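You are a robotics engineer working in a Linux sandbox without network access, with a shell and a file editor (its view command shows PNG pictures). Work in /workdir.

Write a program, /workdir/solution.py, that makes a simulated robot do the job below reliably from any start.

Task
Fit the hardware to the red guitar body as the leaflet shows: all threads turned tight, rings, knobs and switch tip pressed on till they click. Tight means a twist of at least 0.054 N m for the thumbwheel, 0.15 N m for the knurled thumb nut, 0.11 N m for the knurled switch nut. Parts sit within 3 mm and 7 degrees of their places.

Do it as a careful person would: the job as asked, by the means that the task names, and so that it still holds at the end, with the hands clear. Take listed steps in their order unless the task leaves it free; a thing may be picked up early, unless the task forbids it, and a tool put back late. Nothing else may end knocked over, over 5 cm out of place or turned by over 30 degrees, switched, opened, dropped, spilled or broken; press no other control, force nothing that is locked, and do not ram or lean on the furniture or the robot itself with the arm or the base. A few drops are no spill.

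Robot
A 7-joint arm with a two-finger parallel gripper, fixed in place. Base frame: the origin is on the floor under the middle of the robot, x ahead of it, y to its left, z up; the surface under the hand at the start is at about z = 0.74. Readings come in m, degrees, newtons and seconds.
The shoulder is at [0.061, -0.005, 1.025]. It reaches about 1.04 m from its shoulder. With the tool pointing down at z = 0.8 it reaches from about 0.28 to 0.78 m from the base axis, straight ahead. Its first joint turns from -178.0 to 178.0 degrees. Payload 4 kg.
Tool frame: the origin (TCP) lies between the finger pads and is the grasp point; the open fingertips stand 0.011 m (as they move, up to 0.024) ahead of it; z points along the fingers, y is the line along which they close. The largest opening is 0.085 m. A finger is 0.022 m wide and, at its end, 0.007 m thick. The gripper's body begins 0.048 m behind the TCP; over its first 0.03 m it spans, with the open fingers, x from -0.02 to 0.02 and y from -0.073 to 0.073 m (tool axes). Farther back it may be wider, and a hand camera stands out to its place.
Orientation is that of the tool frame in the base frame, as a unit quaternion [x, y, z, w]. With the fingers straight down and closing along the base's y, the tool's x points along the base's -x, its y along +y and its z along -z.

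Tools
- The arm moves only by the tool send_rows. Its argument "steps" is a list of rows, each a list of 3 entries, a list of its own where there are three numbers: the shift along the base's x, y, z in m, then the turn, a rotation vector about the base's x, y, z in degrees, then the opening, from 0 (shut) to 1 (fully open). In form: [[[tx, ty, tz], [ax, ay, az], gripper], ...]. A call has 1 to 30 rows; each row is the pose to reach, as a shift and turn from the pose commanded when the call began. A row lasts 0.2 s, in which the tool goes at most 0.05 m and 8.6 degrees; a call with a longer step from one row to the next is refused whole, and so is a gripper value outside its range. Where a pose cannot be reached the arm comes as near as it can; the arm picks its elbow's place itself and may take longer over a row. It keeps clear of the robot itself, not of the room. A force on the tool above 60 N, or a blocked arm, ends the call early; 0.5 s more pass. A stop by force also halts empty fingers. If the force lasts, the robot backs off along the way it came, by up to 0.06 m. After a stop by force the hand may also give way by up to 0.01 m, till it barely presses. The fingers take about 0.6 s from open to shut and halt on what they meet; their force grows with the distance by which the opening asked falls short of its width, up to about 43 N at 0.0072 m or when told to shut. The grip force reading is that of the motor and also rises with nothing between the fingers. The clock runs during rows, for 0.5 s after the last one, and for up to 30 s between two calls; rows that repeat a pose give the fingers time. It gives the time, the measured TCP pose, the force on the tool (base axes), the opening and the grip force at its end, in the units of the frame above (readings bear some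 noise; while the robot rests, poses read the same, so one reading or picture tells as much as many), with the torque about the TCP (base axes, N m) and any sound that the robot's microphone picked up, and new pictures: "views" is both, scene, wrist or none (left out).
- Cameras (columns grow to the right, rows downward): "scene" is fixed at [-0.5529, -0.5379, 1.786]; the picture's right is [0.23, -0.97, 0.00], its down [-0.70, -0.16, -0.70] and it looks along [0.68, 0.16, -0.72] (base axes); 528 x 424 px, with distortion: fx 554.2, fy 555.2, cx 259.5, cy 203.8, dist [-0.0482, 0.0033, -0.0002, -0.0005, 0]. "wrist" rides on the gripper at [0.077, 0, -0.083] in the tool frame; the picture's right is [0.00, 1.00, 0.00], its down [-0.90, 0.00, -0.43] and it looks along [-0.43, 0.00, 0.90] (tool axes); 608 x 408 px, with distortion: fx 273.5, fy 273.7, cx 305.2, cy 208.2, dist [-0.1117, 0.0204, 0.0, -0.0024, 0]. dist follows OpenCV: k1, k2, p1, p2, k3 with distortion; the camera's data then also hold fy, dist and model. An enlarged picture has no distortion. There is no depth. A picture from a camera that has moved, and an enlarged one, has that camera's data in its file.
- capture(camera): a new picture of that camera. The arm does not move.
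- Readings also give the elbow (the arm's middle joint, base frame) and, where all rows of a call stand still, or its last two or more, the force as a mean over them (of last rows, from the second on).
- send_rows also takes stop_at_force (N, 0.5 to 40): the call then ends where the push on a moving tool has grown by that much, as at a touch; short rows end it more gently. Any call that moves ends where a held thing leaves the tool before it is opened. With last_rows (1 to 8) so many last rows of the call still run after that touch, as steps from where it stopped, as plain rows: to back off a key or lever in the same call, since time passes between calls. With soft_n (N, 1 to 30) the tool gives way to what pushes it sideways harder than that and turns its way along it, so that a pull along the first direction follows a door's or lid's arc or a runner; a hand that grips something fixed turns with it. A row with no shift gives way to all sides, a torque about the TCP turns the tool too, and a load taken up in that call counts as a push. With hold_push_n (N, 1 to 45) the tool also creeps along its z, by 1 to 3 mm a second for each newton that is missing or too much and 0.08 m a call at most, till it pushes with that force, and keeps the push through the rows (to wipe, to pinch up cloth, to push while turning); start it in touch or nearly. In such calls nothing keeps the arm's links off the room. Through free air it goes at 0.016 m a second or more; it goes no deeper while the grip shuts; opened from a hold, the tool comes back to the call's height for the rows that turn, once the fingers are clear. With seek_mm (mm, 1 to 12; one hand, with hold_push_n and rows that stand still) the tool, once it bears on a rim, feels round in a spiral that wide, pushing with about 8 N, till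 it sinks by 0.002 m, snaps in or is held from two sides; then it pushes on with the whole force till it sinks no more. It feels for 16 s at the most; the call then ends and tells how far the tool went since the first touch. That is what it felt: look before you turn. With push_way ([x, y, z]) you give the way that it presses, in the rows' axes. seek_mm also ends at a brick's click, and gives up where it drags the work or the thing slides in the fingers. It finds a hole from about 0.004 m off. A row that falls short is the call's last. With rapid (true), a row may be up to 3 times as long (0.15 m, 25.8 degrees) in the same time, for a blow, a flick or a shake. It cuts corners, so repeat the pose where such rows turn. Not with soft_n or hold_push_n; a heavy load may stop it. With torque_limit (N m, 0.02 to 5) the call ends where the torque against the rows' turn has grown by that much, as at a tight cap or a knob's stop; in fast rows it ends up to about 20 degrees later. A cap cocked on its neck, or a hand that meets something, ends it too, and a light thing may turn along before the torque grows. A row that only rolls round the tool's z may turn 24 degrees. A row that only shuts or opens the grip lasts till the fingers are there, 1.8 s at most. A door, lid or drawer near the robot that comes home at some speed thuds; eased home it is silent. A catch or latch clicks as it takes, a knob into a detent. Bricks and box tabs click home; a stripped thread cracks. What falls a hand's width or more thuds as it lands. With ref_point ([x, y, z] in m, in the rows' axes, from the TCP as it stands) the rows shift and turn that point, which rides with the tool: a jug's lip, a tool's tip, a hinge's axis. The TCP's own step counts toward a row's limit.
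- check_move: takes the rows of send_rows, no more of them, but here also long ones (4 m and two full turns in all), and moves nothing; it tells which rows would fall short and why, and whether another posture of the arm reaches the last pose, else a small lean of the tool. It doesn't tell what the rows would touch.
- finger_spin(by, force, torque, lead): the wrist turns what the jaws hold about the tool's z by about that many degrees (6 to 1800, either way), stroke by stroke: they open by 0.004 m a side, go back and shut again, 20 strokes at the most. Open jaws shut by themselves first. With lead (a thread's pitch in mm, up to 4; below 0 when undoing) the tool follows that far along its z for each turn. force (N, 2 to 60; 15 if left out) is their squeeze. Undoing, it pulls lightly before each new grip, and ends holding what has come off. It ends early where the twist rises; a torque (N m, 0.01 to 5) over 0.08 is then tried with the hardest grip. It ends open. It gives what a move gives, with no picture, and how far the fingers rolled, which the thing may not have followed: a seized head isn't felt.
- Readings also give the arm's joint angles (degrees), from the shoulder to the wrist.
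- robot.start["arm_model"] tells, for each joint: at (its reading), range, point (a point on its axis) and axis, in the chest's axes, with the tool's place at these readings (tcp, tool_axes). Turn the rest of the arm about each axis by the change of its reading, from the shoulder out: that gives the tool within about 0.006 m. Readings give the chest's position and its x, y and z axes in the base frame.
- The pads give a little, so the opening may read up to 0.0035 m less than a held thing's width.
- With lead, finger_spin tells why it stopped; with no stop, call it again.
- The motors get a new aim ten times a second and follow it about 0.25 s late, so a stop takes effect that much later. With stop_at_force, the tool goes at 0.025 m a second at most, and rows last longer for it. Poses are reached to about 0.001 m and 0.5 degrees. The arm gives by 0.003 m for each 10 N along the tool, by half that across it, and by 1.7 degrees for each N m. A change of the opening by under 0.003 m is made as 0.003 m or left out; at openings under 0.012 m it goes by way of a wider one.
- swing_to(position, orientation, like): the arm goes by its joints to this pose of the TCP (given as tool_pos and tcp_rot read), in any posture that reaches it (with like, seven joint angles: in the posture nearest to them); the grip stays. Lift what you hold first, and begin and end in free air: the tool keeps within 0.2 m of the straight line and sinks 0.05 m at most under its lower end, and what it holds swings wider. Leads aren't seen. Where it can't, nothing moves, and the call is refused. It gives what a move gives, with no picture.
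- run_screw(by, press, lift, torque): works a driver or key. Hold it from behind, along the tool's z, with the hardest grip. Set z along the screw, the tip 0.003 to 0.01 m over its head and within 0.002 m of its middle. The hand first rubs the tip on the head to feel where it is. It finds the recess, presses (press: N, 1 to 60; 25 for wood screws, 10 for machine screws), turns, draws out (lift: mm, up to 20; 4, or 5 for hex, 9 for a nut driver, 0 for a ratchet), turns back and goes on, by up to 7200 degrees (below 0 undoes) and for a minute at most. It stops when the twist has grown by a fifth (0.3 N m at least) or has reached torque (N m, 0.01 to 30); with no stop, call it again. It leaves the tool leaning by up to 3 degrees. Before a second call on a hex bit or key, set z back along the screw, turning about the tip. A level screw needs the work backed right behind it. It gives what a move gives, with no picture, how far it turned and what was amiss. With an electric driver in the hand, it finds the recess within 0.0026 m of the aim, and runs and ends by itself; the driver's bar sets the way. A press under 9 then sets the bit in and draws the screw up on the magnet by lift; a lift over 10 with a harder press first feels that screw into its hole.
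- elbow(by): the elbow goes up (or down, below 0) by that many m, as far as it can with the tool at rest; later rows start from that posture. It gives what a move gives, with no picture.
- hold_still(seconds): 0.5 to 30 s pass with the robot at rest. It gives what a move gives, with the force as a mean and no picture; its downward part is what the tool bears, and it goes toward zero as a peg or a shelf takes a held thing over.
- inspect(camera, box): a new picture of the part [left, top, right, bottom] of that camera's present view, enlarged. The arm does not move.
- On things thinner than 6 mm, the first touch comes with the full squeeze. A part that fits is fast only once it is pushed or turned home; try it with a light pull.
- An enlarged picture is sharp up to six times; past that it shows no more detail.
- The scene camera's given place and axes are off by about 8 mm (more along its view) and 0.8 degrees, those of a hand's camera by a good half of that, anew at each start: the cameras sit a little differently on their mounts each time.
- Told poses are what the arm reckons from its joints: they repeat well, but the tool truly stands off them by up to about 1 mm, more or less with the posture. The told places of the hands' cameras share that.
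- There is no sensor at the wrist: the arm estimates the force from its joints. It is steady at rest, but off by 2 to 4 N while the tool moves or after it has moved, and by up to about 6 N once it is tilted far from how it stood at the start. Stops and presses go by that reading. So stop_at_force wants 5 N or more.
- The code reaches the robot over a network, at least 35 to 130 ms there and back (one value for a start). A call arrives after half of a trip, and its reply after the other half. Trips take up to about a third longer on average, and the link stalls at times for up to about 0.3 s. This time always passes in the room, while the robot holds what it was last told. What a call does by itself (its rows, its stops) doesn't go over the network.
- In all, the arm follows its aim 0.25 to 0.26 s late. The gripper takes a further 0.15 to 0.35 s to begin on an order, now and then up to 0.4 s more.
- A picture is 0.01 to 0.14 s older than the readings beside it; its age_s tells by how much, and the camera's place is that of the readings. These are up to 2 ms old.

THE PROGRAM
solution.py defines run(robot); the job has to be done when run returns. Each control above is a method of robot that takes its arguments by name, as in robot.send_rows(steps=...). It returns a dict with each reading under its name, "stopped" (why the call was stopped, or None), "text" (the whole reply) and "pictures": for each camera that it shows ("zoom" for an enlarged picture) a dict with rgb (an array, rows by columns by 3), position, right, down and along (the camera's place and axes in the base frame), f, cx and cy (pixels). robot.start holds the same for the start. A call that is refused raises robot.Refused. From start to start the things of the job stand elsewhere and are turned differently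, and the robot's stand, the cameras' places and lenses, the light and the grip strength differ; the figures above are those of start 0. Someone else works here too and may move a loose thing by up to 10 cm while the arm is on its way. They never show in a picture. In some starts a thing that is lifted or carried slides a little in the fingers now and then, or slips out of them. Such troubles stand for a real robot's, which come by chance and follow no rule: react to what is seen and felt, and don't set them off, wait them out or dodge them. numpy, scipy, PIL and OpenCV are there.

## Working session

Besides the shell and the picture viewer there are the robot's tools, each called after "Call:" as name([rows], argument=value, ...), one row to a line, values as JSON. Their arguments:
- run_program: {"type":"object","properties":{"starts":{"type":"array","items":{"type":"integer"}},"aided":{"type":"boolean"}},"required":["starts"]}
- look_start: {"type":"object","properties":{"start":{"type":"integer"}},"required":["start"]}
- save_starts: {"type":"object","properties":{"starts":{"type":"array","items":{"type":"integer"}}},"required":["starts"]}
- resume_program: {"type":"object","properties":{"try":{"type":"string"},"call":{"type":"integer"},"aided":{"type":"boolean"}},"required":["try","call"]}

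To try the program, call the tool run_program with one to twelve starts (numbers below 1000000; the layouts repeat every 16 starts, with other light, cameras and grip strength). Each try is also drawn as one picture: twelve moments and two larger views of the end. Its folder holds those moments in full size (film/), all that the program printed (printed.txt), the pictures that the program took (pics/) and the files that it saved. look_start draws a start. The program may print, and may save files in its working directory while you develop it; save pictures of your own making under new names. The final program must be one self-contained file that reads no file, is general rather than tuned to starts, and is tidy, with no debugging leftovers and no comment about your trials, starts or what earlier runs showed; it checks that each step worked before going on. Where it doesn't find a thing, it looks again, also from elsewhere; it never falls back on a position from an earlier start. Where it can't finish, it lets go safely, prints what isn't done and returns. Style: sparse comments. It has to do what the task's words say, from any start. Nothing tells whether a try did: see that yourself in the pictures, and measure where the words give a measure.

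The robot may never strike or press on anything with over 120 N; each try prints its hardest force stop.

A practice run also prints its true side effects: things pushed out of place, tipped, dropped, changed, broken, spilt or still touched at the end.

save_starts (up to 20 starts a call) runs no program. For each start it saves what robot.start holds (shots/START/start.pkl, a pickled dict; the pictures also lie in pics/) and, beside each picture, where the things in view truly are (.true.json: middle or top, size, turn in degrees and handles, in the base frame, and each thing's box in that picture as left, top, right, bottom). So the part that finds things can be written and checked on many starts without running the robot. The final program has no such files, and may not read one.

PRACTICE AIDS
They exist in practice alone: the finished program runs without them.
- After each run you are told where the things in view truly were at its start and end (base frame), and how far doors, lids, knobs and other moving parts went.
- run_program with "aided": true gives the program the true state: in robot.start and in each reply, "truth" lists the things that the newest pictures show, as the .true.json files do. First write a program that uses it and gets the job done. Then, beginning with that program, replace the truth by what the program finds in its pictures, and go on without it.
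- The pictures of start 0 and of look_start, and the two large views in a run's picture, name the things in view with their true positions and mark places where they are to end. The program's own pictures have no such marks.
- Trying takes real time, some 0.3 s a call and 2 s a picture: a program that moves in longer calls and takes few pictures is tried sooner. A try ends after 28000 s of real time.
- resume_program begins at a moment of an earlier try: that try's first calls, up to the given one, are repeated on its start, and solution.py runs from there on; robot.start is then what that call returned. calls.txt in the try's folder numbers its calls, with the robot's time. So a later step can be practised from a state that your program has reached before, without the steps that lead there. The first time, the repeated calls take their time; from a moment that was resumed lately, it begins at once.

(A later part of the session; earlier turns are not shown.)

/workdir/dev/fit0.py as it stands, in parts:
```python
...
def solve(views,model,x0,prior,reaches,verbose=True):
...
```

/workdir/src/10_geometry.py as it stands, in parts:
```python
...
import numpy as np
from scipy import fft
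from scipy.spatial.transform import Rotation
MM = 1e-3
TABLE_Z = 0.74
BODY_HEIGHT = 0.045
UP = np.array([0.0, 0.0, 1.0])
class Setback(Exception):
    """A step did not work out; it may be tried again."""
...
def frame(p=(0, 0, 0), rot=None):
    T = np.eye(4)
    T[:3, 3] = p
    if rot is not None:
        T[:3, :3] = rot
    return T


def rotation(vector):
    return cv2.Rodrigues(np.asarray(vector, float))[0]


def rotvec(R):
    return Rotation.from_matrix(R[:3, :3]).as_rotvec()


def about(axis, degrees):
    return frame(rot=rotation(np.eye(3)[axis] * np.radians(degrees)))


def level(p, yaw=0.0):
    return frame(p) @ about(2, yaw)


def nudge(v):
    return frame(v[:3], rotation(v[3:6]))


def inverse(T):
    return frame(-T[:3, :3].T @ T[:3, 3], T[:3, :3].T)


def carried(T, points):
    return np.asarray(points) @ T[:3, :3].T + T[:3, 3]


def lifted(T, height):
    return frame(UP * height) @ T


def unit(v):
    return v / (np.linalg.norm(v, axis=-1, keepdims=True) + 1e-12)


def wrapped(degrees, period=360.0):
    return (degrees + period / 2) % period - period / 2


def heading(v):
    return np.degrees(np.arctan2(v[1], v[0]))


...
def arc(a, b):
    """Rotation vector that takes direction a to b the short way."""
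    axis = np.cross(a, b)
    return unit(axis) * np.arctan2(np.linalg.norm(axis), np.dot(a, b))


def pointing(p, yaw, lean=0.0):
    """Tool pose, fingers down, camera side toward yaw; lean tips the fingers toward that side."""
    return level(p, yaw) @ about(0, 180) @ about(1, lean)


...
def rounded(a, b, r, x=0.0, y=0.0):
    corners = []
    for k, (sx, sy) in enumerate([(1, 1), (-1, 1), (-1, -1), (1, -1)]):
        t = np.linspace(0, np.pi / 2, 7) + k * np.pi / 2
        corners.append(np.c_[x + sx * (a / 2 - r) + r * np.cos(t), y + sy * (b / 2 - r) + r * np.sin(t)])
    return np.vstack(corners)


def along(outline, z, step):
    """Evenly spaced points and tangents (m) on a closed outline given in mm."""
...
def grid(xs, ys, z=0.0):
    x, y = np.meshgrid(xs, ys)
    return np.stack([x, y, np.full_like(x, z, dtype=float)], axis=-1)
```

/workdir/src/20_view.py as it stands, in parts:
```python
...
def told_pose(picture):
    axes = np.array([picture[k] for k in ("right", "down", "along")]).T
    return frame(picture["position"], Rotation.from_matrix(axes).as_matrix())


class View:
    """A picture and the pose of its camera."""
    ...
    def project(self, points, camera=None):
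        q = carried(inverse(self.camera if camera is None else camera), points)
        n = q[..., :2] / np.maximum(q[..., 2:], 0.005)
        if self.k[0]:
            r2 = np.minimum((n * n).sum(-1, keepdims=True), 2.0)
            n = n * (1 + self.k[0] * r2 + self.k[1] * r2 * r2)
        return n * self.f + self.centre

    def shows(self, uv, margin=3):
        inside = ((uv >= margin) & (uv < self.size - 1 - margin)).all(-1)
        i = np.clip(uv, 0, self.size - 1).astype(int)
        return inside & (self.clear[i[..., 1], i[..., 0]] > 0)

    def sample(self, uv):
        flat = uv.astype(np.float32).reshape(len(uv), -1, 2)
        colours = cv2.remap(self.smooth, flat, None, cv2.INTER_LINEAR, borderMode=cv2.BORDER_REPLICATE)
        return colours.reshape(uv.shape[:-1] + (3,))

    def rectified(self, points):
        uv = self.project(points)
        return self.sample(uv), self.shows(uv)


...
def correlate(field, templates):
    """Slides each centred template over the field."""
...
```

View /workdir/v/a.png

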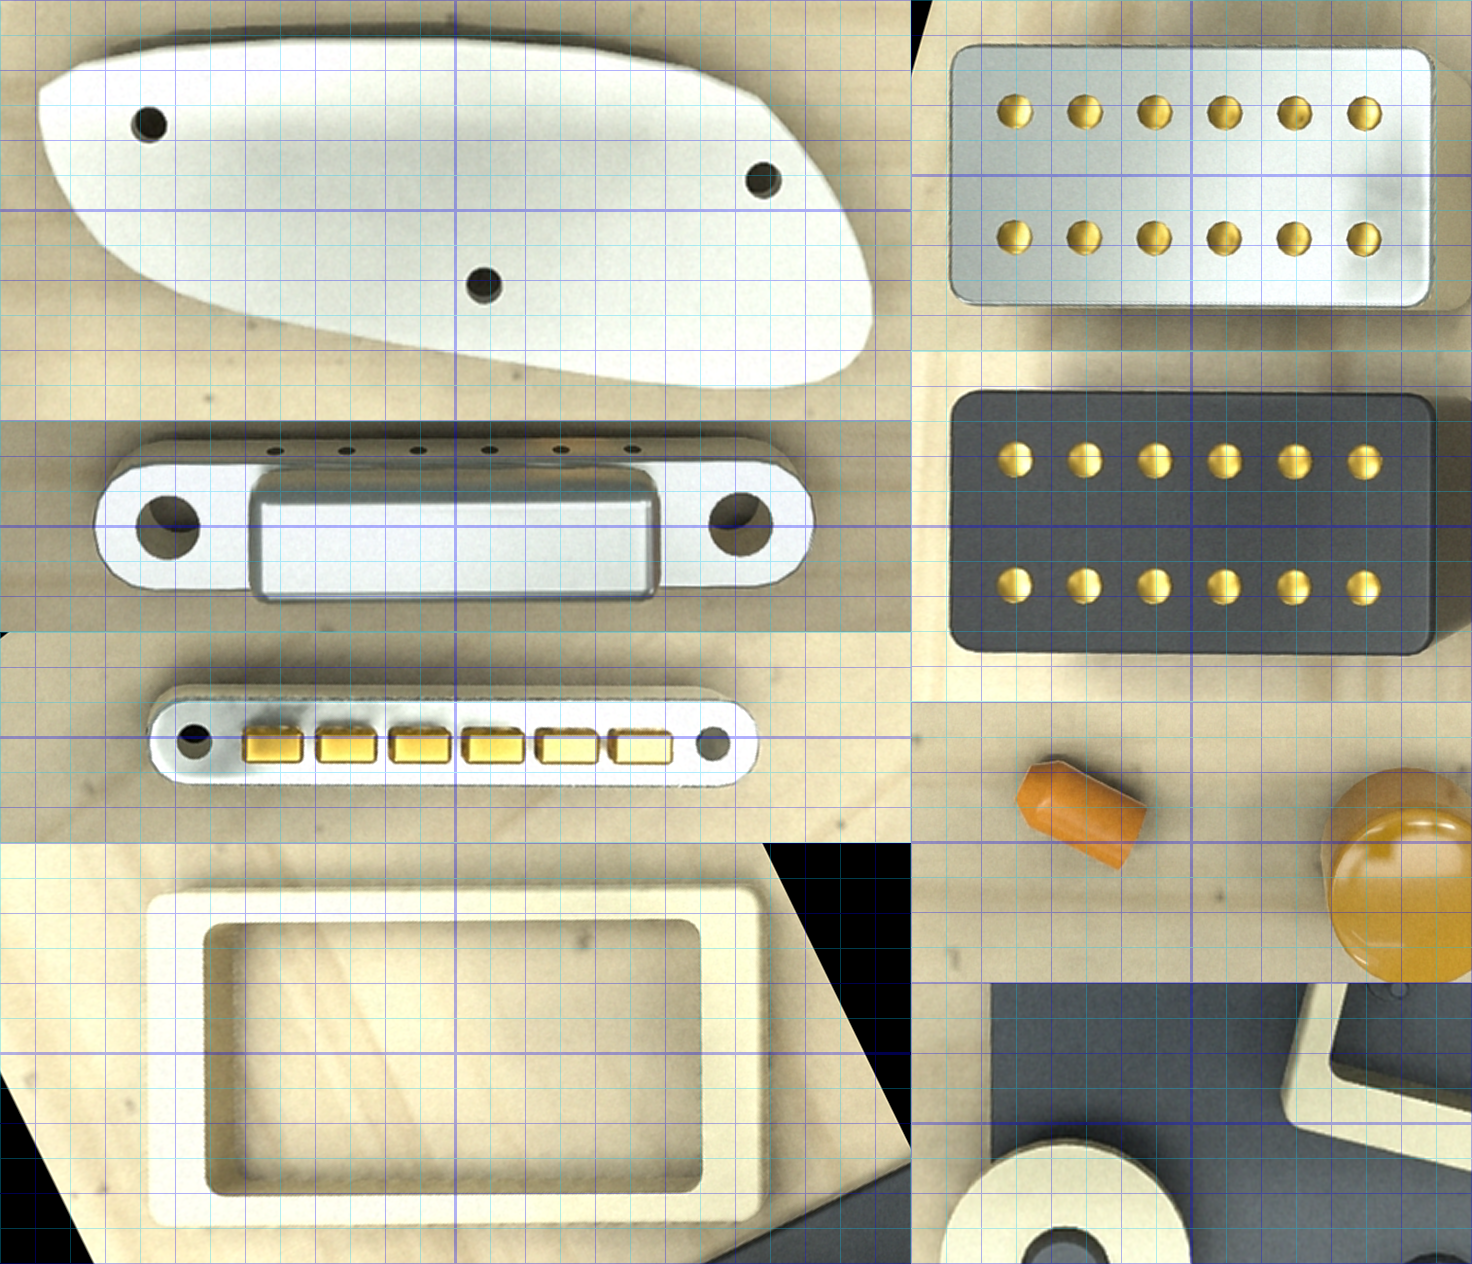

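```bash
cd /workdir; sed -i 's/^from scipy import fft$/from scipy import fft\nfrom scipy.spatial import ConvexHull/' src/10_geometry.py
cat > src/30_shapes.py <<'E'

# ---------------------------------------------------------------- shapes (mm, z up from the foot)

class Solid:
    """A convex prism, or a cone where the upper outline is scaled."""

    def __init__(self, outline, z0, z1, taper=1.0, step=1.5, foot=True):
        self.outline, self.z0, self.z1, self.foot = np.asarray(outline, float), z0, z1, foot
        self.lower, self.tangent = along(self.outline, z0, step)
        middle = self.outline.mean(0) * MM
        self.upper = np.c_[middle + (self.lower[:, :2] - middle) * taper, np.full(len(self.lower), z1 * MM)]
        self.normal = unit(np.cross(self.tangent, self.upper - self.lower))
        self.round = np.ptp(np.linalg.norm(self.outline - self.outline.mean(0), axis=1)) < 0.1
        self.rungs = np.linspace(0, 1, int((z1 - z0) / step) + 2)[1:-1, None]
        thin = max(1, len(self.lower) // 40)
        self.corners = np.vstack([self.lower[::thin], self.upper[::thin]])
        self.planes = np.unique(ConvexHull(self.corners).equations.round(6), axis=0)

    def edges(self, eye):
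        facing = ((eye - self.lower) * self.normal).sum(1)
        front = facing > 0
        top = front | (eye[2] > self.z1 * MM)
        foot = (front | (eye[2] < self.z0 * MM)) & self.foot
        yield self.upper[top], self.tangent[top]
        yield self.lower[foot], self.tangent[foot]
        if self.round:
            for i in np.flatnonzero(front != np.roll(front, 1)):
                w = facing[i] / (facing[i] - facing[i - 1])
                a, b = ((1 - w) * ring[i] + w * ring[i - 1] for ring in (self.lower, self.upper))
                yield a + self.rungs * (b - a), np.tile(unit(b - a), (len(self.rungs), 1))

    def hides(self, points, eye):
        depth = points @ self.planes[:, :3].T + self.planes[:, 3] + 0.3 * MM
        rate = (eye - points) @ self.planes[:, :3].T
        t = -depth / np.where(np.abs(rate) < 1e-12, 1e-12, rate)
        return np.where(rate < 0, t, 0).max(1).clip(0) < np.where(rate >= 0, t, 1).min(1)


class Shape:
    """Solids, and lines drawn on their tops (holes, studs)."""

    def __init__(self, solids, marks=(), step=1.2):
        self.solids = solids
        self.marks = [along(outline, z, step) for outline, z in marks]

    def edges(self, eye):
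        groups = [(None, p, t) for p, t in self.marks if eye[2] > p[0, 2]]
        groups += [(solid, p, t) for solid in self.solids for p, t in solid.edges(eye)]
        points, tangents = [], []
        for owner, p, t in groups:
            for solid in self.solids:
                if solid is not owner and len(p):
                    free = ~solid.hides(p, eye)
                    p, t = p[free], t[free]
            points.append(p)
            tangents.append(t)
        return np.vstack(points), np.vstack(tangents)


BODY_OUTLINE = np.array([
    (-224, 0), (-219, -58), (-203, -102), (-178, -134), (-150, -152), (-120, -156), (-88, -153), (-55, -141),
    (-20, -118), (15, -103), (45, -104), (80, -113), (115, -118), (141, -112), (150, -96), (138, -80),
    (110, -66), (101, -52), (110, -37), (152, -33), (152, 30), (140, 55), (172, 78), (182, 102), (165, 123),
    (135, 130), (100, 125), (65, 113), (30, 107), (-5, 115), (-45, 138), (-80, 152), (-115, 157), (-148, 152),
    (-178, 136), (-203, 104), (-219, 60)], float)
STUDS = [(-133, 41), (-133, -41)]
POSTS = [(-89, 37), (-89, -37)]
SWITCH = (128.7, 92)
POTS = [(-177, -84), (-134, -113), (-83, -113), (-35, -92)]
PEGS = [(5, -61), (53, -84), (93, -69)]
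CAVITIES = [(-45, 0), (45, 0)]
CAVITY_RIMS = Shape([], [(rounded(39.3, 71.3, 3, *at), 0) for at in CAVITIES], step=2.5)

E
cat > src/40_fit.py <<'E'

# ---------------------------------------------------------------- fitting shapes to pictures

def edge_field(rgb, seen, soft):
    """Saturated edge strength with twice the edge's direction as its phase."""
    gx, gy = (cv2.Sobel(rgb, cv2.CV_32F, *d) / 8 for d in ((1, 0), (0, 1)))
    z = (gx * gx - gy * gy).sum(-1) + 2j * (gx * gy).sum(-1)
    return z / (np.abs(z) + soft ** 2) * cv2.erode(seen.astype(np.uint8), np.ones((3, 3)))


def edge_template(points, tangents, step, radius):
    template = np.zeros((2 * radius + 1,) * 2, np.complex64)
    uv = points[:, :2] / step + radius
    phase = -np.exp(2j * np.arctan2(tangents[:, 1], tangents[:, 0])) / len(uv)
    i, w = np.floor(uv).astype(int), uv % 1
    for a in (0, 1):
        for b in (0, 1):
            np.add.at(template, (i[:, 1] + b, i[:, 0] + a), phase * abs(1 - a - w[:, 0]) * abs(1 - b - w[:, 1]))
    return template


def nearest_edges(view, uv, normal, reach):
    """Offset along each normal to the likeliest edge, and that edge's contrast."""
    d = np.arange(-reach - 1.5, reach + 1.6, 0.5)
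    line = uv[:, None] + d[:, None] * normal[:, None]
    side = 1.5 * normal[:, None, ::-1] * (-1, 1)
    colours = (view.sample(line - side) + view.sample(line) + view.sample(line + side)) / 3
    g = np.linalg.norm(colours[:, 2:] - colours[:, :-2], axis=2)
    mid, d = g[:, 1:-1], d[2:-2]
    merit = ((mid >= g[:, 2:]) & (mid >= g[:, :-2])) * np.sqrt(mid) * np.exp(-(d / reach) ** 2)
    i, n = merit.argmax(1), np.arange(len(uv))
    a, b, c = g[n, i], g[n, i + 1], g[n, i + 2]
    offset = d[i] + 0.5 * np.clip(0.5 * (a - c) / np.minimum(a - 2 * b + c, -1e-6), -1, 1)
    return offset, b * (merit[n, i] > 0)


class Match:
    """The visible edges of a posed shape, paired with edges in a view."""

    def __init__(self, view, shape, pose, reach):
        self.view = view
        eye = carried(inverse(pose), view.camera[:3, 3])
        points, tangents = shape.edges(eye)
        uv = view.project(carried(pose, points))
        seen = view.shows(uv)
        self.share = seen.mean()
        self.points, uv = points[seen], uv[seen]
        self.scale = view.f / np.linalg.norm(eye - points.mean(0))
        self.reach = max(2.0, reach * self.scale)
        way = unit(view.project(carried(pose, self.points + 1e-4 * tangents[seen])) - uv)
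        self.normal = way[:, ::-1] * (1, -1)
        self.offset = self.contrast = np.zeros(0)
        if len(uv):
            self.offset, self.contrast = nearest_edges(view, uv, self.normal, self.reach)
        self.target = uv + self.offset[:, None] * self.normal
        self.weight = self.contrast ** 2 / (self.contrast ** 2 + 16)

    def misses(self, pose, camera=None):
        return ((self.view.project(carried(pose, self.points), camera) - self.target) * self.normal).sum(1)


def settle(misses, weight, scale, x, centre, spread, rounds=3):
    """Robust least squares with a Gaussian prior on x."""
    for _ in range(rounds):
        r = misses(x)
        J = np.array([misses(x + e) - r for e in np.eye(len(x)) * 1e-6]).T / 1e-6
        w = weight / (scale ** 2 + r ** 2)
        x = x - np.linalg.solve(J.T @ (J * w[:, None]) + np.diag(spread ** -2.0),
                                J.T @ (w * r) + (x - centre) / spread ** 2)
    return x


def support(views, shape, pose):
    """Share of the shape's visible edges that the pictures bear out."""
    hits = []
    for view in views:
        m = Match(view, shape, pose, 0.8 * MM)
        hits.append(m.weight * (np.abs(m.offset) < max(1.0, 0.35 * MM * m.scale)))
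    hits = np.concatenate(hits)
    return hits.mean() if len(hits) > 10 else 0.0


def refine(views, shape, pose, spread, reaches=(2.5, 1.5, 0.8, 0.5), axes=np.eye(4)):
    """Fits a pose; spread is its doubt in mm and degrees along axes given in the shape's frame."""
    spread = np.maximum(np.r_[np.multiply(spread[:3], MM), np.radians(spread[3:])], 1e-6)
    x, before, after = np.zeros(6), pose @ axes, inverse(axes)

    def posed(v):
        return before @ nudge(v) @ after
    for reach in reaches:
        matches = [m for m in (Match(view, shape, posed(x), reach * MM) for view in views) if len(m.points)]
        if not matches:
            break
        x = settle(lambda v: np.concatenate([m.misses(posed(v)) for m in matches]),
                   np.concatenate([m.weight for m in matches]),
                   np.concatenate([np.full(len(m.points), max(0.6, m.reach / 4)) for m in matches]),
                   x, np.zeros(6), spread)
    return posed(x)


def rough_body(view):
    """The body's pose from its red silhouette."""
    step = 0.006
    xs, ys = np.arange(-0.7, 1.1, step), np.arange(-1.0, 1.0, step)
    rgb, seen = view.rectified(grid(xs, ys, TABLE_Z + 0.8 * BODY_HEIGHT))
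    red = np.clip((rgb[..., 0] / (rgb[..., 1:].max(-1) + 8) - 1.15) / 0.35, 0, 1)
    yaws = np.arange(-180, 180, 3)
    templates = []
    for yaw in yaws:
        corners = BODY_OUTLINE @ about(2, yaw)[:2, :2].T * MM / step + 45
        inside = cv2.fillPoly(np.zeros((91, 91), np.uint8), [np.int32(np.round(corners))], 1)
        templates.append((2.0 * inside - cv2.dilate(inside, np.ones((7, 7)))) / inside.sum())
    scores = correlate((2 * red - 1) * seen, templates)
    score, yaw, at = max((s.max(), yaw, s.argmax()) for yaw, s in zip(yaws, scores))
    row, col = divmod(at, len(xs))
    return score, level([xs[col], ys[row], TABLE_Z + BODY_HEIGHT], yaw)


def locate_body(view, guess, reach=0.03, turn=8):
    """The body's pose from the rims of its two pickup cavities."""
    step = 0.001
    span = np.arange(-0.08 - reach, 0.08 + reach, step)
    field = edge_field(*view.rectified(carried(guess, grid(span, span))), soft=6)
    points, tangents = CAVITY_RIMS.edges(UP)
    yaws = np.arange(-turn, turn + 0.1, 1.0)
    templates = [edge_template(carried(about(2, a), points), carried(about(2, a), tangents), step, 80) for a in yaws]
    score, yaw, at = max((s.max(), yaw, s.argmax()) for yaw, s in zip(yaws, correlate(field, templates)))
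    row, col = divmod(at, len(span))
    pose = refine([view], CAVITY_RIMS, guess @ level([span[col], span[row], 0], yaw), (5, 5, 5, 0.3, 0.3, 3))
    return support([view], CAVITY_RIMS, pose), pose


def calibrate(views, poses):
    """The hand camera's mount and the body's pose that suit all the views."""
    def mount(v):
        return NOMINAL_MOUNT @ nudge(v[:6])

    def body(v):
        return start @ nudge(v[6:])
    start = level(np.r_[np.mean([T[:2, 3] for T in poses], 0), TABLE_Z + BODY_HEIGHT], heading(poses[0][:3, 0]))
    matches = [Match(view, CAVITY_RIMS, pose, 0.6 * MM) for view, pose in zip(views, poses)]
    spread = np.r_[[0.005] * 3, [0.01] * 3, 0.05, 0.05, 2e-5, 2e-5, 2e-5, 0.1]
    x = np.zeros(12)
    for scale in (30, 5, 1):
        x = settle(lambda v: np.concatenate([m.misses(body(v), m.view.tool @ mount(v)) for m in matches]),
                   np.concatenate([m.weight for m in matches]), scale, x, np.zeros(12), spread)
    error = max(np.median(np.abs(m.misses(body(x), m.view.tool @ mount(x)))) / m.scale for m in matches)
    return mount(x), body(x), error

E
cat > src/60_hand.py <<'E'

# ---------------------------------------------------------------- the arm

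FULL_OPENING = 0.085


class Hand:
    """Moves the tool and takes pictures with its camera."""

    def __init__(self, robot):
        self.robot, self.reply = robot, robot.start
        self.order = robot.start["grip_width"]
        self.mount = NOMINAL_MOUNT
        self.lens = robot.start["pictures"]["wrist"]
        self.offsets = []
        model = robot.start["arm_model"]
        shoulder, elbow, wrist = (np.array(model["point"][i]) for i in (1, 3, 5))
        self.shoulder = np.r_[model["point"][0][:2], shoulder[2]] + robot.start["chest position"]
        self.links = [np.linalg.norm(v) for v in (elbow - shoulder, wrist - elbow, model["tcp"] - wrist)]

    @property
    def pose(self):
        return frame(self.reply["tool_pos"], Rotation.from_quat(self.reply["tcp_rot"]).as_matrix())

    @property
    def width(self):
        return self.reply["grip_width"]

    def bearing(self, p):
        return heading(p - self.shoulder)

    def wrist(self, T):
        return T[:3, 3] - self.links[2] * T[:3, 2] - self.shoulder

    def joints(self, T):
        """Joint angles for a pose with the elbow up, or None where it is out of comfortable reach."""
        upper, fore, _ = self.links
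        w = self.wrist(T)
        d = np.linalg.norm(w)
        if not 0.27 < d < upper + fore - 0.012 or np.hypot(w[0], w[1]) < 0.17:
            return None
        bend = np.degrees(np.arccos((d * d - upper ** 2 - fore ** 2) / (2 * upper * fore)))
        raised = np.degrees(np.arccos(w[2] / d) - np.arccos((d * d + upper ** 2 - fore ** 2) / (2 * d * upper)))
        R = ((about(2, heading(w)) @ about(1, raised + bend)).T @ T @ about(2, 180))[:3, :3]
        roll, pitch, spin = heading(R[:, 2]), np.degrees(np.arccos(R[2, 2])), heading(R[2] * (-1, 1, 1))
        if abs(roll) > 100 or not 12 < pitch < 111 or abs(spin) > 155:
            return None
        return [heading(w), raised, 0.0, bend, -roll, pitch, -spin]

    def within_reach(self, T):
        """The pose, drawn toward the shoulder if need be."""
        w = self.wrist(T)
        room = np.sqrt(max((sum(self.links[:2]) - 0.013) ** 2 - w[2] ** 2, 0.01))
        excess = max(0.0, np.hypot(w[0], w[1]) - room)
        return frame(-excess * unit(w * (1, 1, 0))) @ T

    def send(self, poses, **options):
        now = self.pose
        grip = float(np.clip(self.order / FULL_OPENING, 0, 1))
        rows = [[(T[:3, 3] - now[:3, 3]).tolist(), np.degrees(rotvec(T @ inverse(now))).tolist(), grip]
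                for T in poses]
        self.reply = self.robot.send_rows(steps=rows, **options)
        return self.reply["stopped"]

    def line(self, goal, step=0.03, **options):
        """Goes straight to a nearby pose."""
        now = self.pose
        shift, turn = goal[:3, 3] - now[:3, 3], rotvec(goal @ inverse(now))
        n = int(min(29, 1 + max(np.linalg.norm(shift) / step, np.degrees(np.linalg.norm(turn)) / 8)))
        poses = [frame(now[:3, 3] + shift * s, rotation(turn * s) @ now[:3, :3]) for s in np.arange(1, n + 1) / n]
        return self.send(poses + poses[-1:], **options)

    def unwound(self, T):
        """Position, lean and yaw of a pose, the yaw counted the way the wrist can turn."""
        lean = arc(-UP, T[:3, 2])
        bearing = self.bearing(T[:3, 3])
        yaw = bearing + wrapped(heading(rotation(-lean) @ T[:3, 0]) - bearing)
        return np.r_[T[:3, 3], np.degrees(lean[:2]), yaw]

    def follow(self, waypoints):
        """Goes through free air by way of the given poses."""
        states = [self.unwound(T) for T in [self.pose] + waypoints]
        poses = []
        for a, b in zip(states, states[1:]):
            turn = np.linalg.norm(b[3:5] - a[3:5]) + abs(b[5] - a[5])
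            n = int(1 + max(np.linalg.norm(b[:3] - a[:3]) / 0.03, turn / 7.5))
            for s in np.linspace(a, b, n + 1)[1:]:
                lean = rotation(np.radians([s[3], s[4], 0]))
                poses.append(self.within_reach(frame(s[:3], lean @ pointing(s[:3], s[5])[:3, :3])))
        poses[-1:] = [waypoints[-1]] * 2
        for i in range(0, len(poses), 22):
            if self.send(poses[i:i + 22]):
                raise Setback(f"the arm was stopped on its way ({self.reply['stopped']})")

    def swing(self, T):
        """Goes to a pose by the joints, ending with the elbow up."""
        self.reply = self.robot.swing_to(position=T[:3, 3].tolist(), like=[float(a) for a in self.joints(T)],
                                         orientation=Rotation.from_matrix(T[:3, :3]).as_quat().tolist())

    def open(self, opening):
        self.order = opening
        self.send([self.pose] * 3)

    def wrap(self, picture):
        camera = told_pose(picture)
        tool = camera @ inverse(NOMINAL_MOUNT)
        self.offsets.append(tool[:3, 3] - self.reply["tool_pos"])
        tool[:3, 3] = self.reply["tool_pos"] + (self.offsets[-1] - np.mean(self.offsets, 0)) / 2
        return View(picture, tool @ self.mount, tool, self.width)

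    def zoom(self, centre, half):
        """The enlarged picture round a pixel of the hand camera."""
        size = np.array(self.lens["rgb"].shape[1::-1])
        half = np.clip(half, size / 12, size / 2)
        centre = np.clip(centre, half, size - half)
        corners = np.r_[centre - half, centre + half].round()
        return self.robot.inspect(camera="wrist", box=[int(c) for c in corners])["pictures"]["zoom"]

    def look(self, points):
        """A view that takes in the given points."""
        uv = View(self.lens, self.pose @ self.mount).project(np.asarray(points))
        return self.wrap(self.zoom((uv.min(0) + uv.max(0)) / 2, np.ptp(uv, axis=0) / 2))

    def aimed(self, target, distance, yaw, lean):
        """A pose whose camera faces the target, leaning more or turning outward where the reach asks for it."""
        outward = self.bearing(target)
        for share in np.linspace(0, 1, 21):
            T = pointing((0, 0, 0), yaw + share * wrapped(outward - yaw), lean + share * (55 - lean))
            camera = T @ self.mount
            T[:3, 3] = target - distance * camera[:3, 2] - camera[:3, 3]
            if self.joints(T):
                return T
        return self.within_reach(T)

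E
cat > dev/devtools.py <<'E'

import pickle, time as _time
LOG=[]
def keep(tag, view, **k):
    LOG.append(dict(tag=tag, pic=dict(rgb=view.rgb,f=view.f,cx=view.centre[0],cy=view.centre[1],dist=view.k),camera=view.camera,tool=view.tool,opening=view.opening,**k))
def dump(**k):
    pickle.dump(dict(log=LOG,**k),open('log.pkl','wb'))
np.set_printoptions(precision=2,suppress=True,linewidth=170)
E
cat > dev/e4.py <<'E'
def run(robot):
    t0=_time.time()
    hand=Hand(robot)
    p=robot.start['pictures']['scene'];sc,body=rough_body(View(p,told_pose(p)))
    c=carried(body,[-.02,-.03,0]);out=hand.bearing(c)
    T=hand.aimed(c,.42,out,25.5)
    hand.swing(T);print(np.array(hand.joints(T)),hand.reply['joint angles'])
    v=hand.wrap(hand.zoom(np.array([304,204]),np.array([304,204])));keep('top',v)
    sc,body=rough_body(v);print('rough',sc)
    views=[];poses=[]
    for at,dist,yaw,lean in [((0,0,0),.26,0,10),((-.09,0,0),.25,80,0),((.09,0,0),.25,80,5),((-.09,0,0),.25,-80,5),((.09,0,0),.25,-80,0),((0,0,0),.21,0,-5)]:
        c=carried(body,at);T=hand.aimed(c,dist,heading(body[:3,1])+yaw,lean)
        hand.follow([T]);print(np.array(hand.joints(T)),hand.reply['joint angles'])
        m=.03 if not views else .012
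        v=hand.look(carried(body,box([-.065-m,.065+m],[-.036-m,.036+m],[0])))
        s,P=locate_body(v,body);print('  loc',round(s,2),P[:3,3]*1e3)
        if not views: body=level(np.r_[P[:2,3],body[2,3]],heading(P[:3,0]))
        views.append(v);poses.append(P);keep('cal',v)
    hand.mount,body,err=calibrate(views,poses)
    D=inverse(NOMINAL_MOUNT)@hand.mount
    print('mount',D[:3,3]*1e3,rotvec(D)*1e3,'body',body[:3,3]*1e3,heading(body[:3,0]),'err',err*1e3)
    for side in(-.345,.315):
        c=carried(body,[side,.06,-.045]);T=hand.aimed(c,.42,heading(body[:3,1]),25.5)
        hand.follow([lifted(hand.pose,.1) if side<0 else hand.pose,T])
        for y in (-.12,.06,.24):
            v=hand.look(carried(body,box([side-.15,side+.15],[y-.1,y+.1],[-.045])));keep('zone',v)
    dump(body=body,mount=hand.mount,truth=robot.start.get('truth'))
    print('real',_time.time()-t0)
E
cat > mk.sh <<'E'
#!/bin/bash
cd /workdir; cat src/*.py "$@" > solution.py; python3 -c "import ast;ast.parse(open('solution.py').read())"
E
chmod +x mk.sh; ./mk.sh dev/devtools.py dev/e4.py
```

```text
(no output)
```

Call:
run_program(starts=[1,11], aided=true)

```text
start 1: the program ran to its end; ended at 40 s after 24 calls; force stops 0; side effects: none; picture: runs/008_start1/film.png
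truly, at the start (base frame, m): pickup pad middle [0.525, -0.259, 0.744], turned -121.0 degrees; silver pickup middle [0.48, -0.343, 0.751], turned -74.0 degrees; pickup pad middle [0.432, 0.246, 0.744], turned -103.0 degrees; black pickup middle [0.439, 0.342, 0.751], turned -87.0 degrees; guitar bridge middle [0.781, 0.284, 0.747], turned -38.0 degrees; tailpiece middle [0.702, 0.321, 0.747], turned -179.0 degrees; switch washer middle [0.589, -0.342, 0.749], turned -90.0 degrees; pickguard middle [0.703, -0.298, 0.749], turned -90.0 degrees; pickup ring middle [0.646, -0.407, 0.745], turned 76.0 degrees; pickup ring middle [0.62, 0.258, 0.743], turned -116.0 degrees; thumbwheel middle [0.529, 0.33, 0.751], turned -90.0 degrees; knurled thumb nut middle [0.635, 0.355, 0.745], turned -35.0 degrees; thumbwheel middle [0.529, 0.38, 0.751], turned -90.0 degrees; knurled thumb nut middle [0.383, 0.191, 0.745], turned 98.0 degrees; gold knob middle [0.405, -0.421, 0.747], turned -155.0 degrees; gold knob middle [0.803, 0.371, 0.747], turned 88.0 degrees
truly, at the end (base frame, m): pickup pad middle [0.525, -0.259, 0.744], turned -121.0 degrees; silver pickup middle [0.48, -0.343, 0.751], turned -74.0 degrees; pickup pad middle [0.432, 0.246, 0.744], turned -103.0 degrees; black pickup middle [0.439, 0.342, 0.751], turned -87.0 degrees; guitar bridge middle [0.781, 0.284, 0.747], turned -38.0 degrees; tailpiece middle [0.702, 0.321, 0.747], turned -179.0 degrees; switch washer middle [0.589, -0.342, 0.749], turned -90.0 degrees; pickguard middle [0.703, -0.298, 0.749], turned -90.0 degrees; pickup ring middle [0.646, -0.407, 0.745], turned 76.0 degrees; pickup ring middle [0.62, 0.258, 0.743], turned -116.0 degrees; thumbwheel middle [0.529, 0.33, 0.751], turned -90.0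 degrees; knurled thumb nut middle [0.635, 0.355, 0.745], turned -35.0 degrees; thumbwheel middle [0.529, 0.38, 0.751], turned -90.0 degrees; knurled thumb nut middle [0.383, 0.191, 0.745], turned 98.0 degrees; gold knob middle [0.405, -0.421, 0.747], turned -155.0 degrees; gold knob middle [0.803, 0.371, 0.747], turned 88.0 degrees
[  0.48   1.03   0.   101.6    0.    51.87  -0.  ] [9.6, 0.9, 9.5, 101.7, -0.3, 52.1, 0.2]
rough 0.4726352
[-3.44 27.18  0.   91.99 -0.77 50.85  3.87] [3.1, 27.2, 10.1, 92.4, -7.2, 50.8, 9.9]
  loc 0.99 [573.44 -24.67 787.47]
[10.42 35.04  0.   79.69  0.   65.27 69.62] [4.1, 35.8, -10.6, 79.3, 6.6, 65.7, 64.6]
  loc 0.97 [578.15 -22.28 787.61]
[-13.58  34.9    0.    79.76  -5.47  65.75  95.89] [-20.8, 35.6, -12.3, 79.4, 2.6, 65.6, 89.8]
  loc 0.95 [577.74 -22.4  787.21]
[  8.26  33.71   0.    81.94   5.55  64.3  -90.62] [26.6, 35.8, 31.4, 82.8, -14.3, 65.3, -74.2]
  loc 0.95 [570.17 -20.88 787.42]
[-15.59  36.47   0.    77.03   0.    66.5  -64.37] [1.1, 38.3, 30.3, 77.9, -19.6, 68.8, -49.0]
  loc 0.95 [570.16 -20.54 787.08]
[-2.5  41.95  0.   74.26  0.24 68.79  2.46] [2.2, 41.9, 9.0, 74.4, -6.1, 69.0, 7.1]
  loc 0.96 [573.62 -24.76 787.33]
mount [-3.55 -1.56  2.06] [ 0.44 -1.24  0.56] body [574.27 -20.93 785.01] -90.04064398726831 err 0.14422260044704086
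real 27.07016634941101

start 11: the program ran to its end; ended at 39 s after 24 calls; force stops 0; side effects: none; picture: runs/008_start11/film.png
truly, at the start (base frame, m): pickup pad middle [0.149, -0.51, 0.744], turned -38.0 degrees; silver pickup middle [0.068, -0.56, 0.751], turned -118.0 degrees; pickup pad middle [0.454, -0.107, 0.744], turned -136.0 degrees; black pickup middle [0.505, -0.011, 0.751], turned -16.0 degrees; guitar bridge middle [0.531, -0.186, 0.747], turned -143.0 degrees; tailpiece middle [0.699, -0.237, 0.747], turned -67.0 degrees; switch washer middle [0.164, -0.613, 0.749], turned -135.0 degrees; pickguard middle [0.257, -0.676, 0.749], turned -138.0 degrees; pickup ring middle [0.195, -0.598, 0.744], turned 94.0 degrees; pickup ring middle [0.612, -0.032, 0.744], turned 83.0 degrees; thumbwheel middle [0.572, -0.105, 0.751], turned -135.0 degrees; knurled thumb nut middle [0.589, -0.238, 0.745], turned 94.0 degrees; thumbwheel middle [0.625, -0.083, 0.744], turned -136.0 degrees; knurled thumb nut middle [0.335, -0.127, 0.745], turned -163.0 degrees; gold knob middle [-0.037, -0.551, 0.747], turned -47.0 degrees; gold knob middle [0.683, -0.138, 0.747], turned -17.0 degrees
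truly, at the end (base frame, m): pickup pad middle [0.149, -0.51, 0.744], turned -38.0 degrees; silver pickup middle [0.068, -0.56, 0.751], turned -118.0 degrees; pickup pad middle [0.454, -0.107, 0.744], turned -136.0 degrees; black pickup middle [0.505, -0.011, 0.751], turned -16.0 degrees; guitar bridge middle [0.531, -0.186, 0.747], turned -143.0 degrees; tailpiece middle [0.699, -0.237, 0.747], turned -67.0 degrees; switch washer middle [0.164, -0.613, 0.749], turned -135.0 degrees; pickguard middle [0.257, -0.676, 0.749], turned -138.0 degrees; pickup ring middle [0.195, -0.598, 0.744], turned 94.0 degrees; pickup ring middle [0.612, -0.032, 0.744], turned 83.0 degrees; thumbwheel middle [0.572, -0.105, 0.751], turned -135.0 degrees; knurled thumb nut middle [0.589, -0.238, 0.745], turned 94.0 degrees; thumbwheel middle [0.625, -0.083, 0.744], turned -136.0 degrees; knurled thumb nut middle [0.335, -0.127, 0.745], turned -163.0 degrees; gold knob middle [-0.037, -0.551, 0.747], turned -47.0 degrees; gold knob middle [0.683, -0.138, 0.747], turned -17.0 degrees
[-47.31  -3.8    0.   106.24   0.    52.05  -0.  ] [-41.3, -4.0, 5.7, 106.5, 0.7, 52.0, -0.6]
rough 0.505151
[-53.44  24.32   0.    96.76  -1.93  49.04   9.58] [-47.5, 24.4, 8.9, 97.0, -7.3, 49.3, 14.7]
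  loc 0.98 [ 352.21 -389.6   793.41]
[-38.99  30.41   0.    88.04   0.    61.55  74.31] [-45.7, 31.2, -10.5, 87.4, 6.3, 62.2, 69.1]
  loc 0.59 [ 355.67 -392.1   789.27]
[-64.22  32.79   0.    83.6   -5.46  64.55 101.93] [-71.1, 33.6, -10.8, 83.1, 1.0, 64.5, 96.6]
  loc 0.64 [ 357.43 -387.92  788.38]
[-41.41  29.33   0.    89.74   5.71  60.46 -86.06] [-21.3, 31.4, 31.4, 90.5, -12.1, 61.3, -70.1]
  loc 0.92 [ 352.1  -385.12  793.35]
[-66.15  34.55   0.    80.56   0.    64.88 -58.53] [-49.5, 36.4, 29.2, 81.2, -18.5, 67.3, -43.5]
  loc 0.89 [ 351.16 -383.38  792.06]
[-52.34  38.58   0.    80.9    0.73  65.48   7.34] [-47.4, 38.5, 8.7, 81.2, -4.8, 65.7, 12.0]
  loc 0.5 [ 348.85 -390.68  784.36]
mount [-3.57 -1.56  8.03] [ 3.98 -2.8   8.35] body [ 355.27 -386.62  785.01] -135.21479252785193 err 2.255124006107567
real 27.602515697479248
```

```bash
cd /workdir; python3 - <<'E'
s=open('src/40_fit.py').read()
a=s.index('def locate_body');b=s.index('def calibrate')
s=s[:a]+'''def locate_body(view, guess, reach=0.03, turn=8, heights=(-12, -8, -4, 0, 4, 8, 12)):
    """The body's pose from the rims of its two pickup cavities."""
    step = 0.001
    span = np.arange(-0.08 - reach, 0.08 + reach, step)
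    points, tangents = CAVITY_RIMS.edges(UP)
    yaws = np.arange(-turn, turn + 0.1, 1.0)
    templates = [edge_template(carried(about(2, a), points), carried(about(2, a), tangents), step, 80) for a in yaws]
    found = []
    for z in np.multiply(heights, MM):
        field = edge_field(*view.rectified(carried(guess, grid(span, span, z))), soft=6)
        _, yaw, at = max((s.max(), yaw, s.argmax()) for yaw, s in zip(yaws, correlate(field, templates)))
        row, col = divmod(at, len(span))
        pose = refine([view], CAVITY_RIMS, guess @ level([span[col], span[row], z], yaw), (5, 5, 5, 0.5, 0.5, 3))
        found.append((support([view], CAVITY_RIMS, pose), pose))
    return max(found, key=lambda f: f[0])


'''+s[b:]
open('src/40_fit.py','w').write(s)
s=open('dev/e4.py').read()
s=s.replace(";print(np.array(hand.joints(T)),hand.reply['joint angles'])","").replace("print('  loc',round(s,2),P[:3,3]*1e3)","print(round(s,2),end=' ')").replace(";print('rough',sc)",";print('rough',round(sc,2),end=' ')")
open('dev/e4.py','w').write(s)
E
./mk.sh dev/devtools.py dev/e4.py
```

```text
(no output)
```

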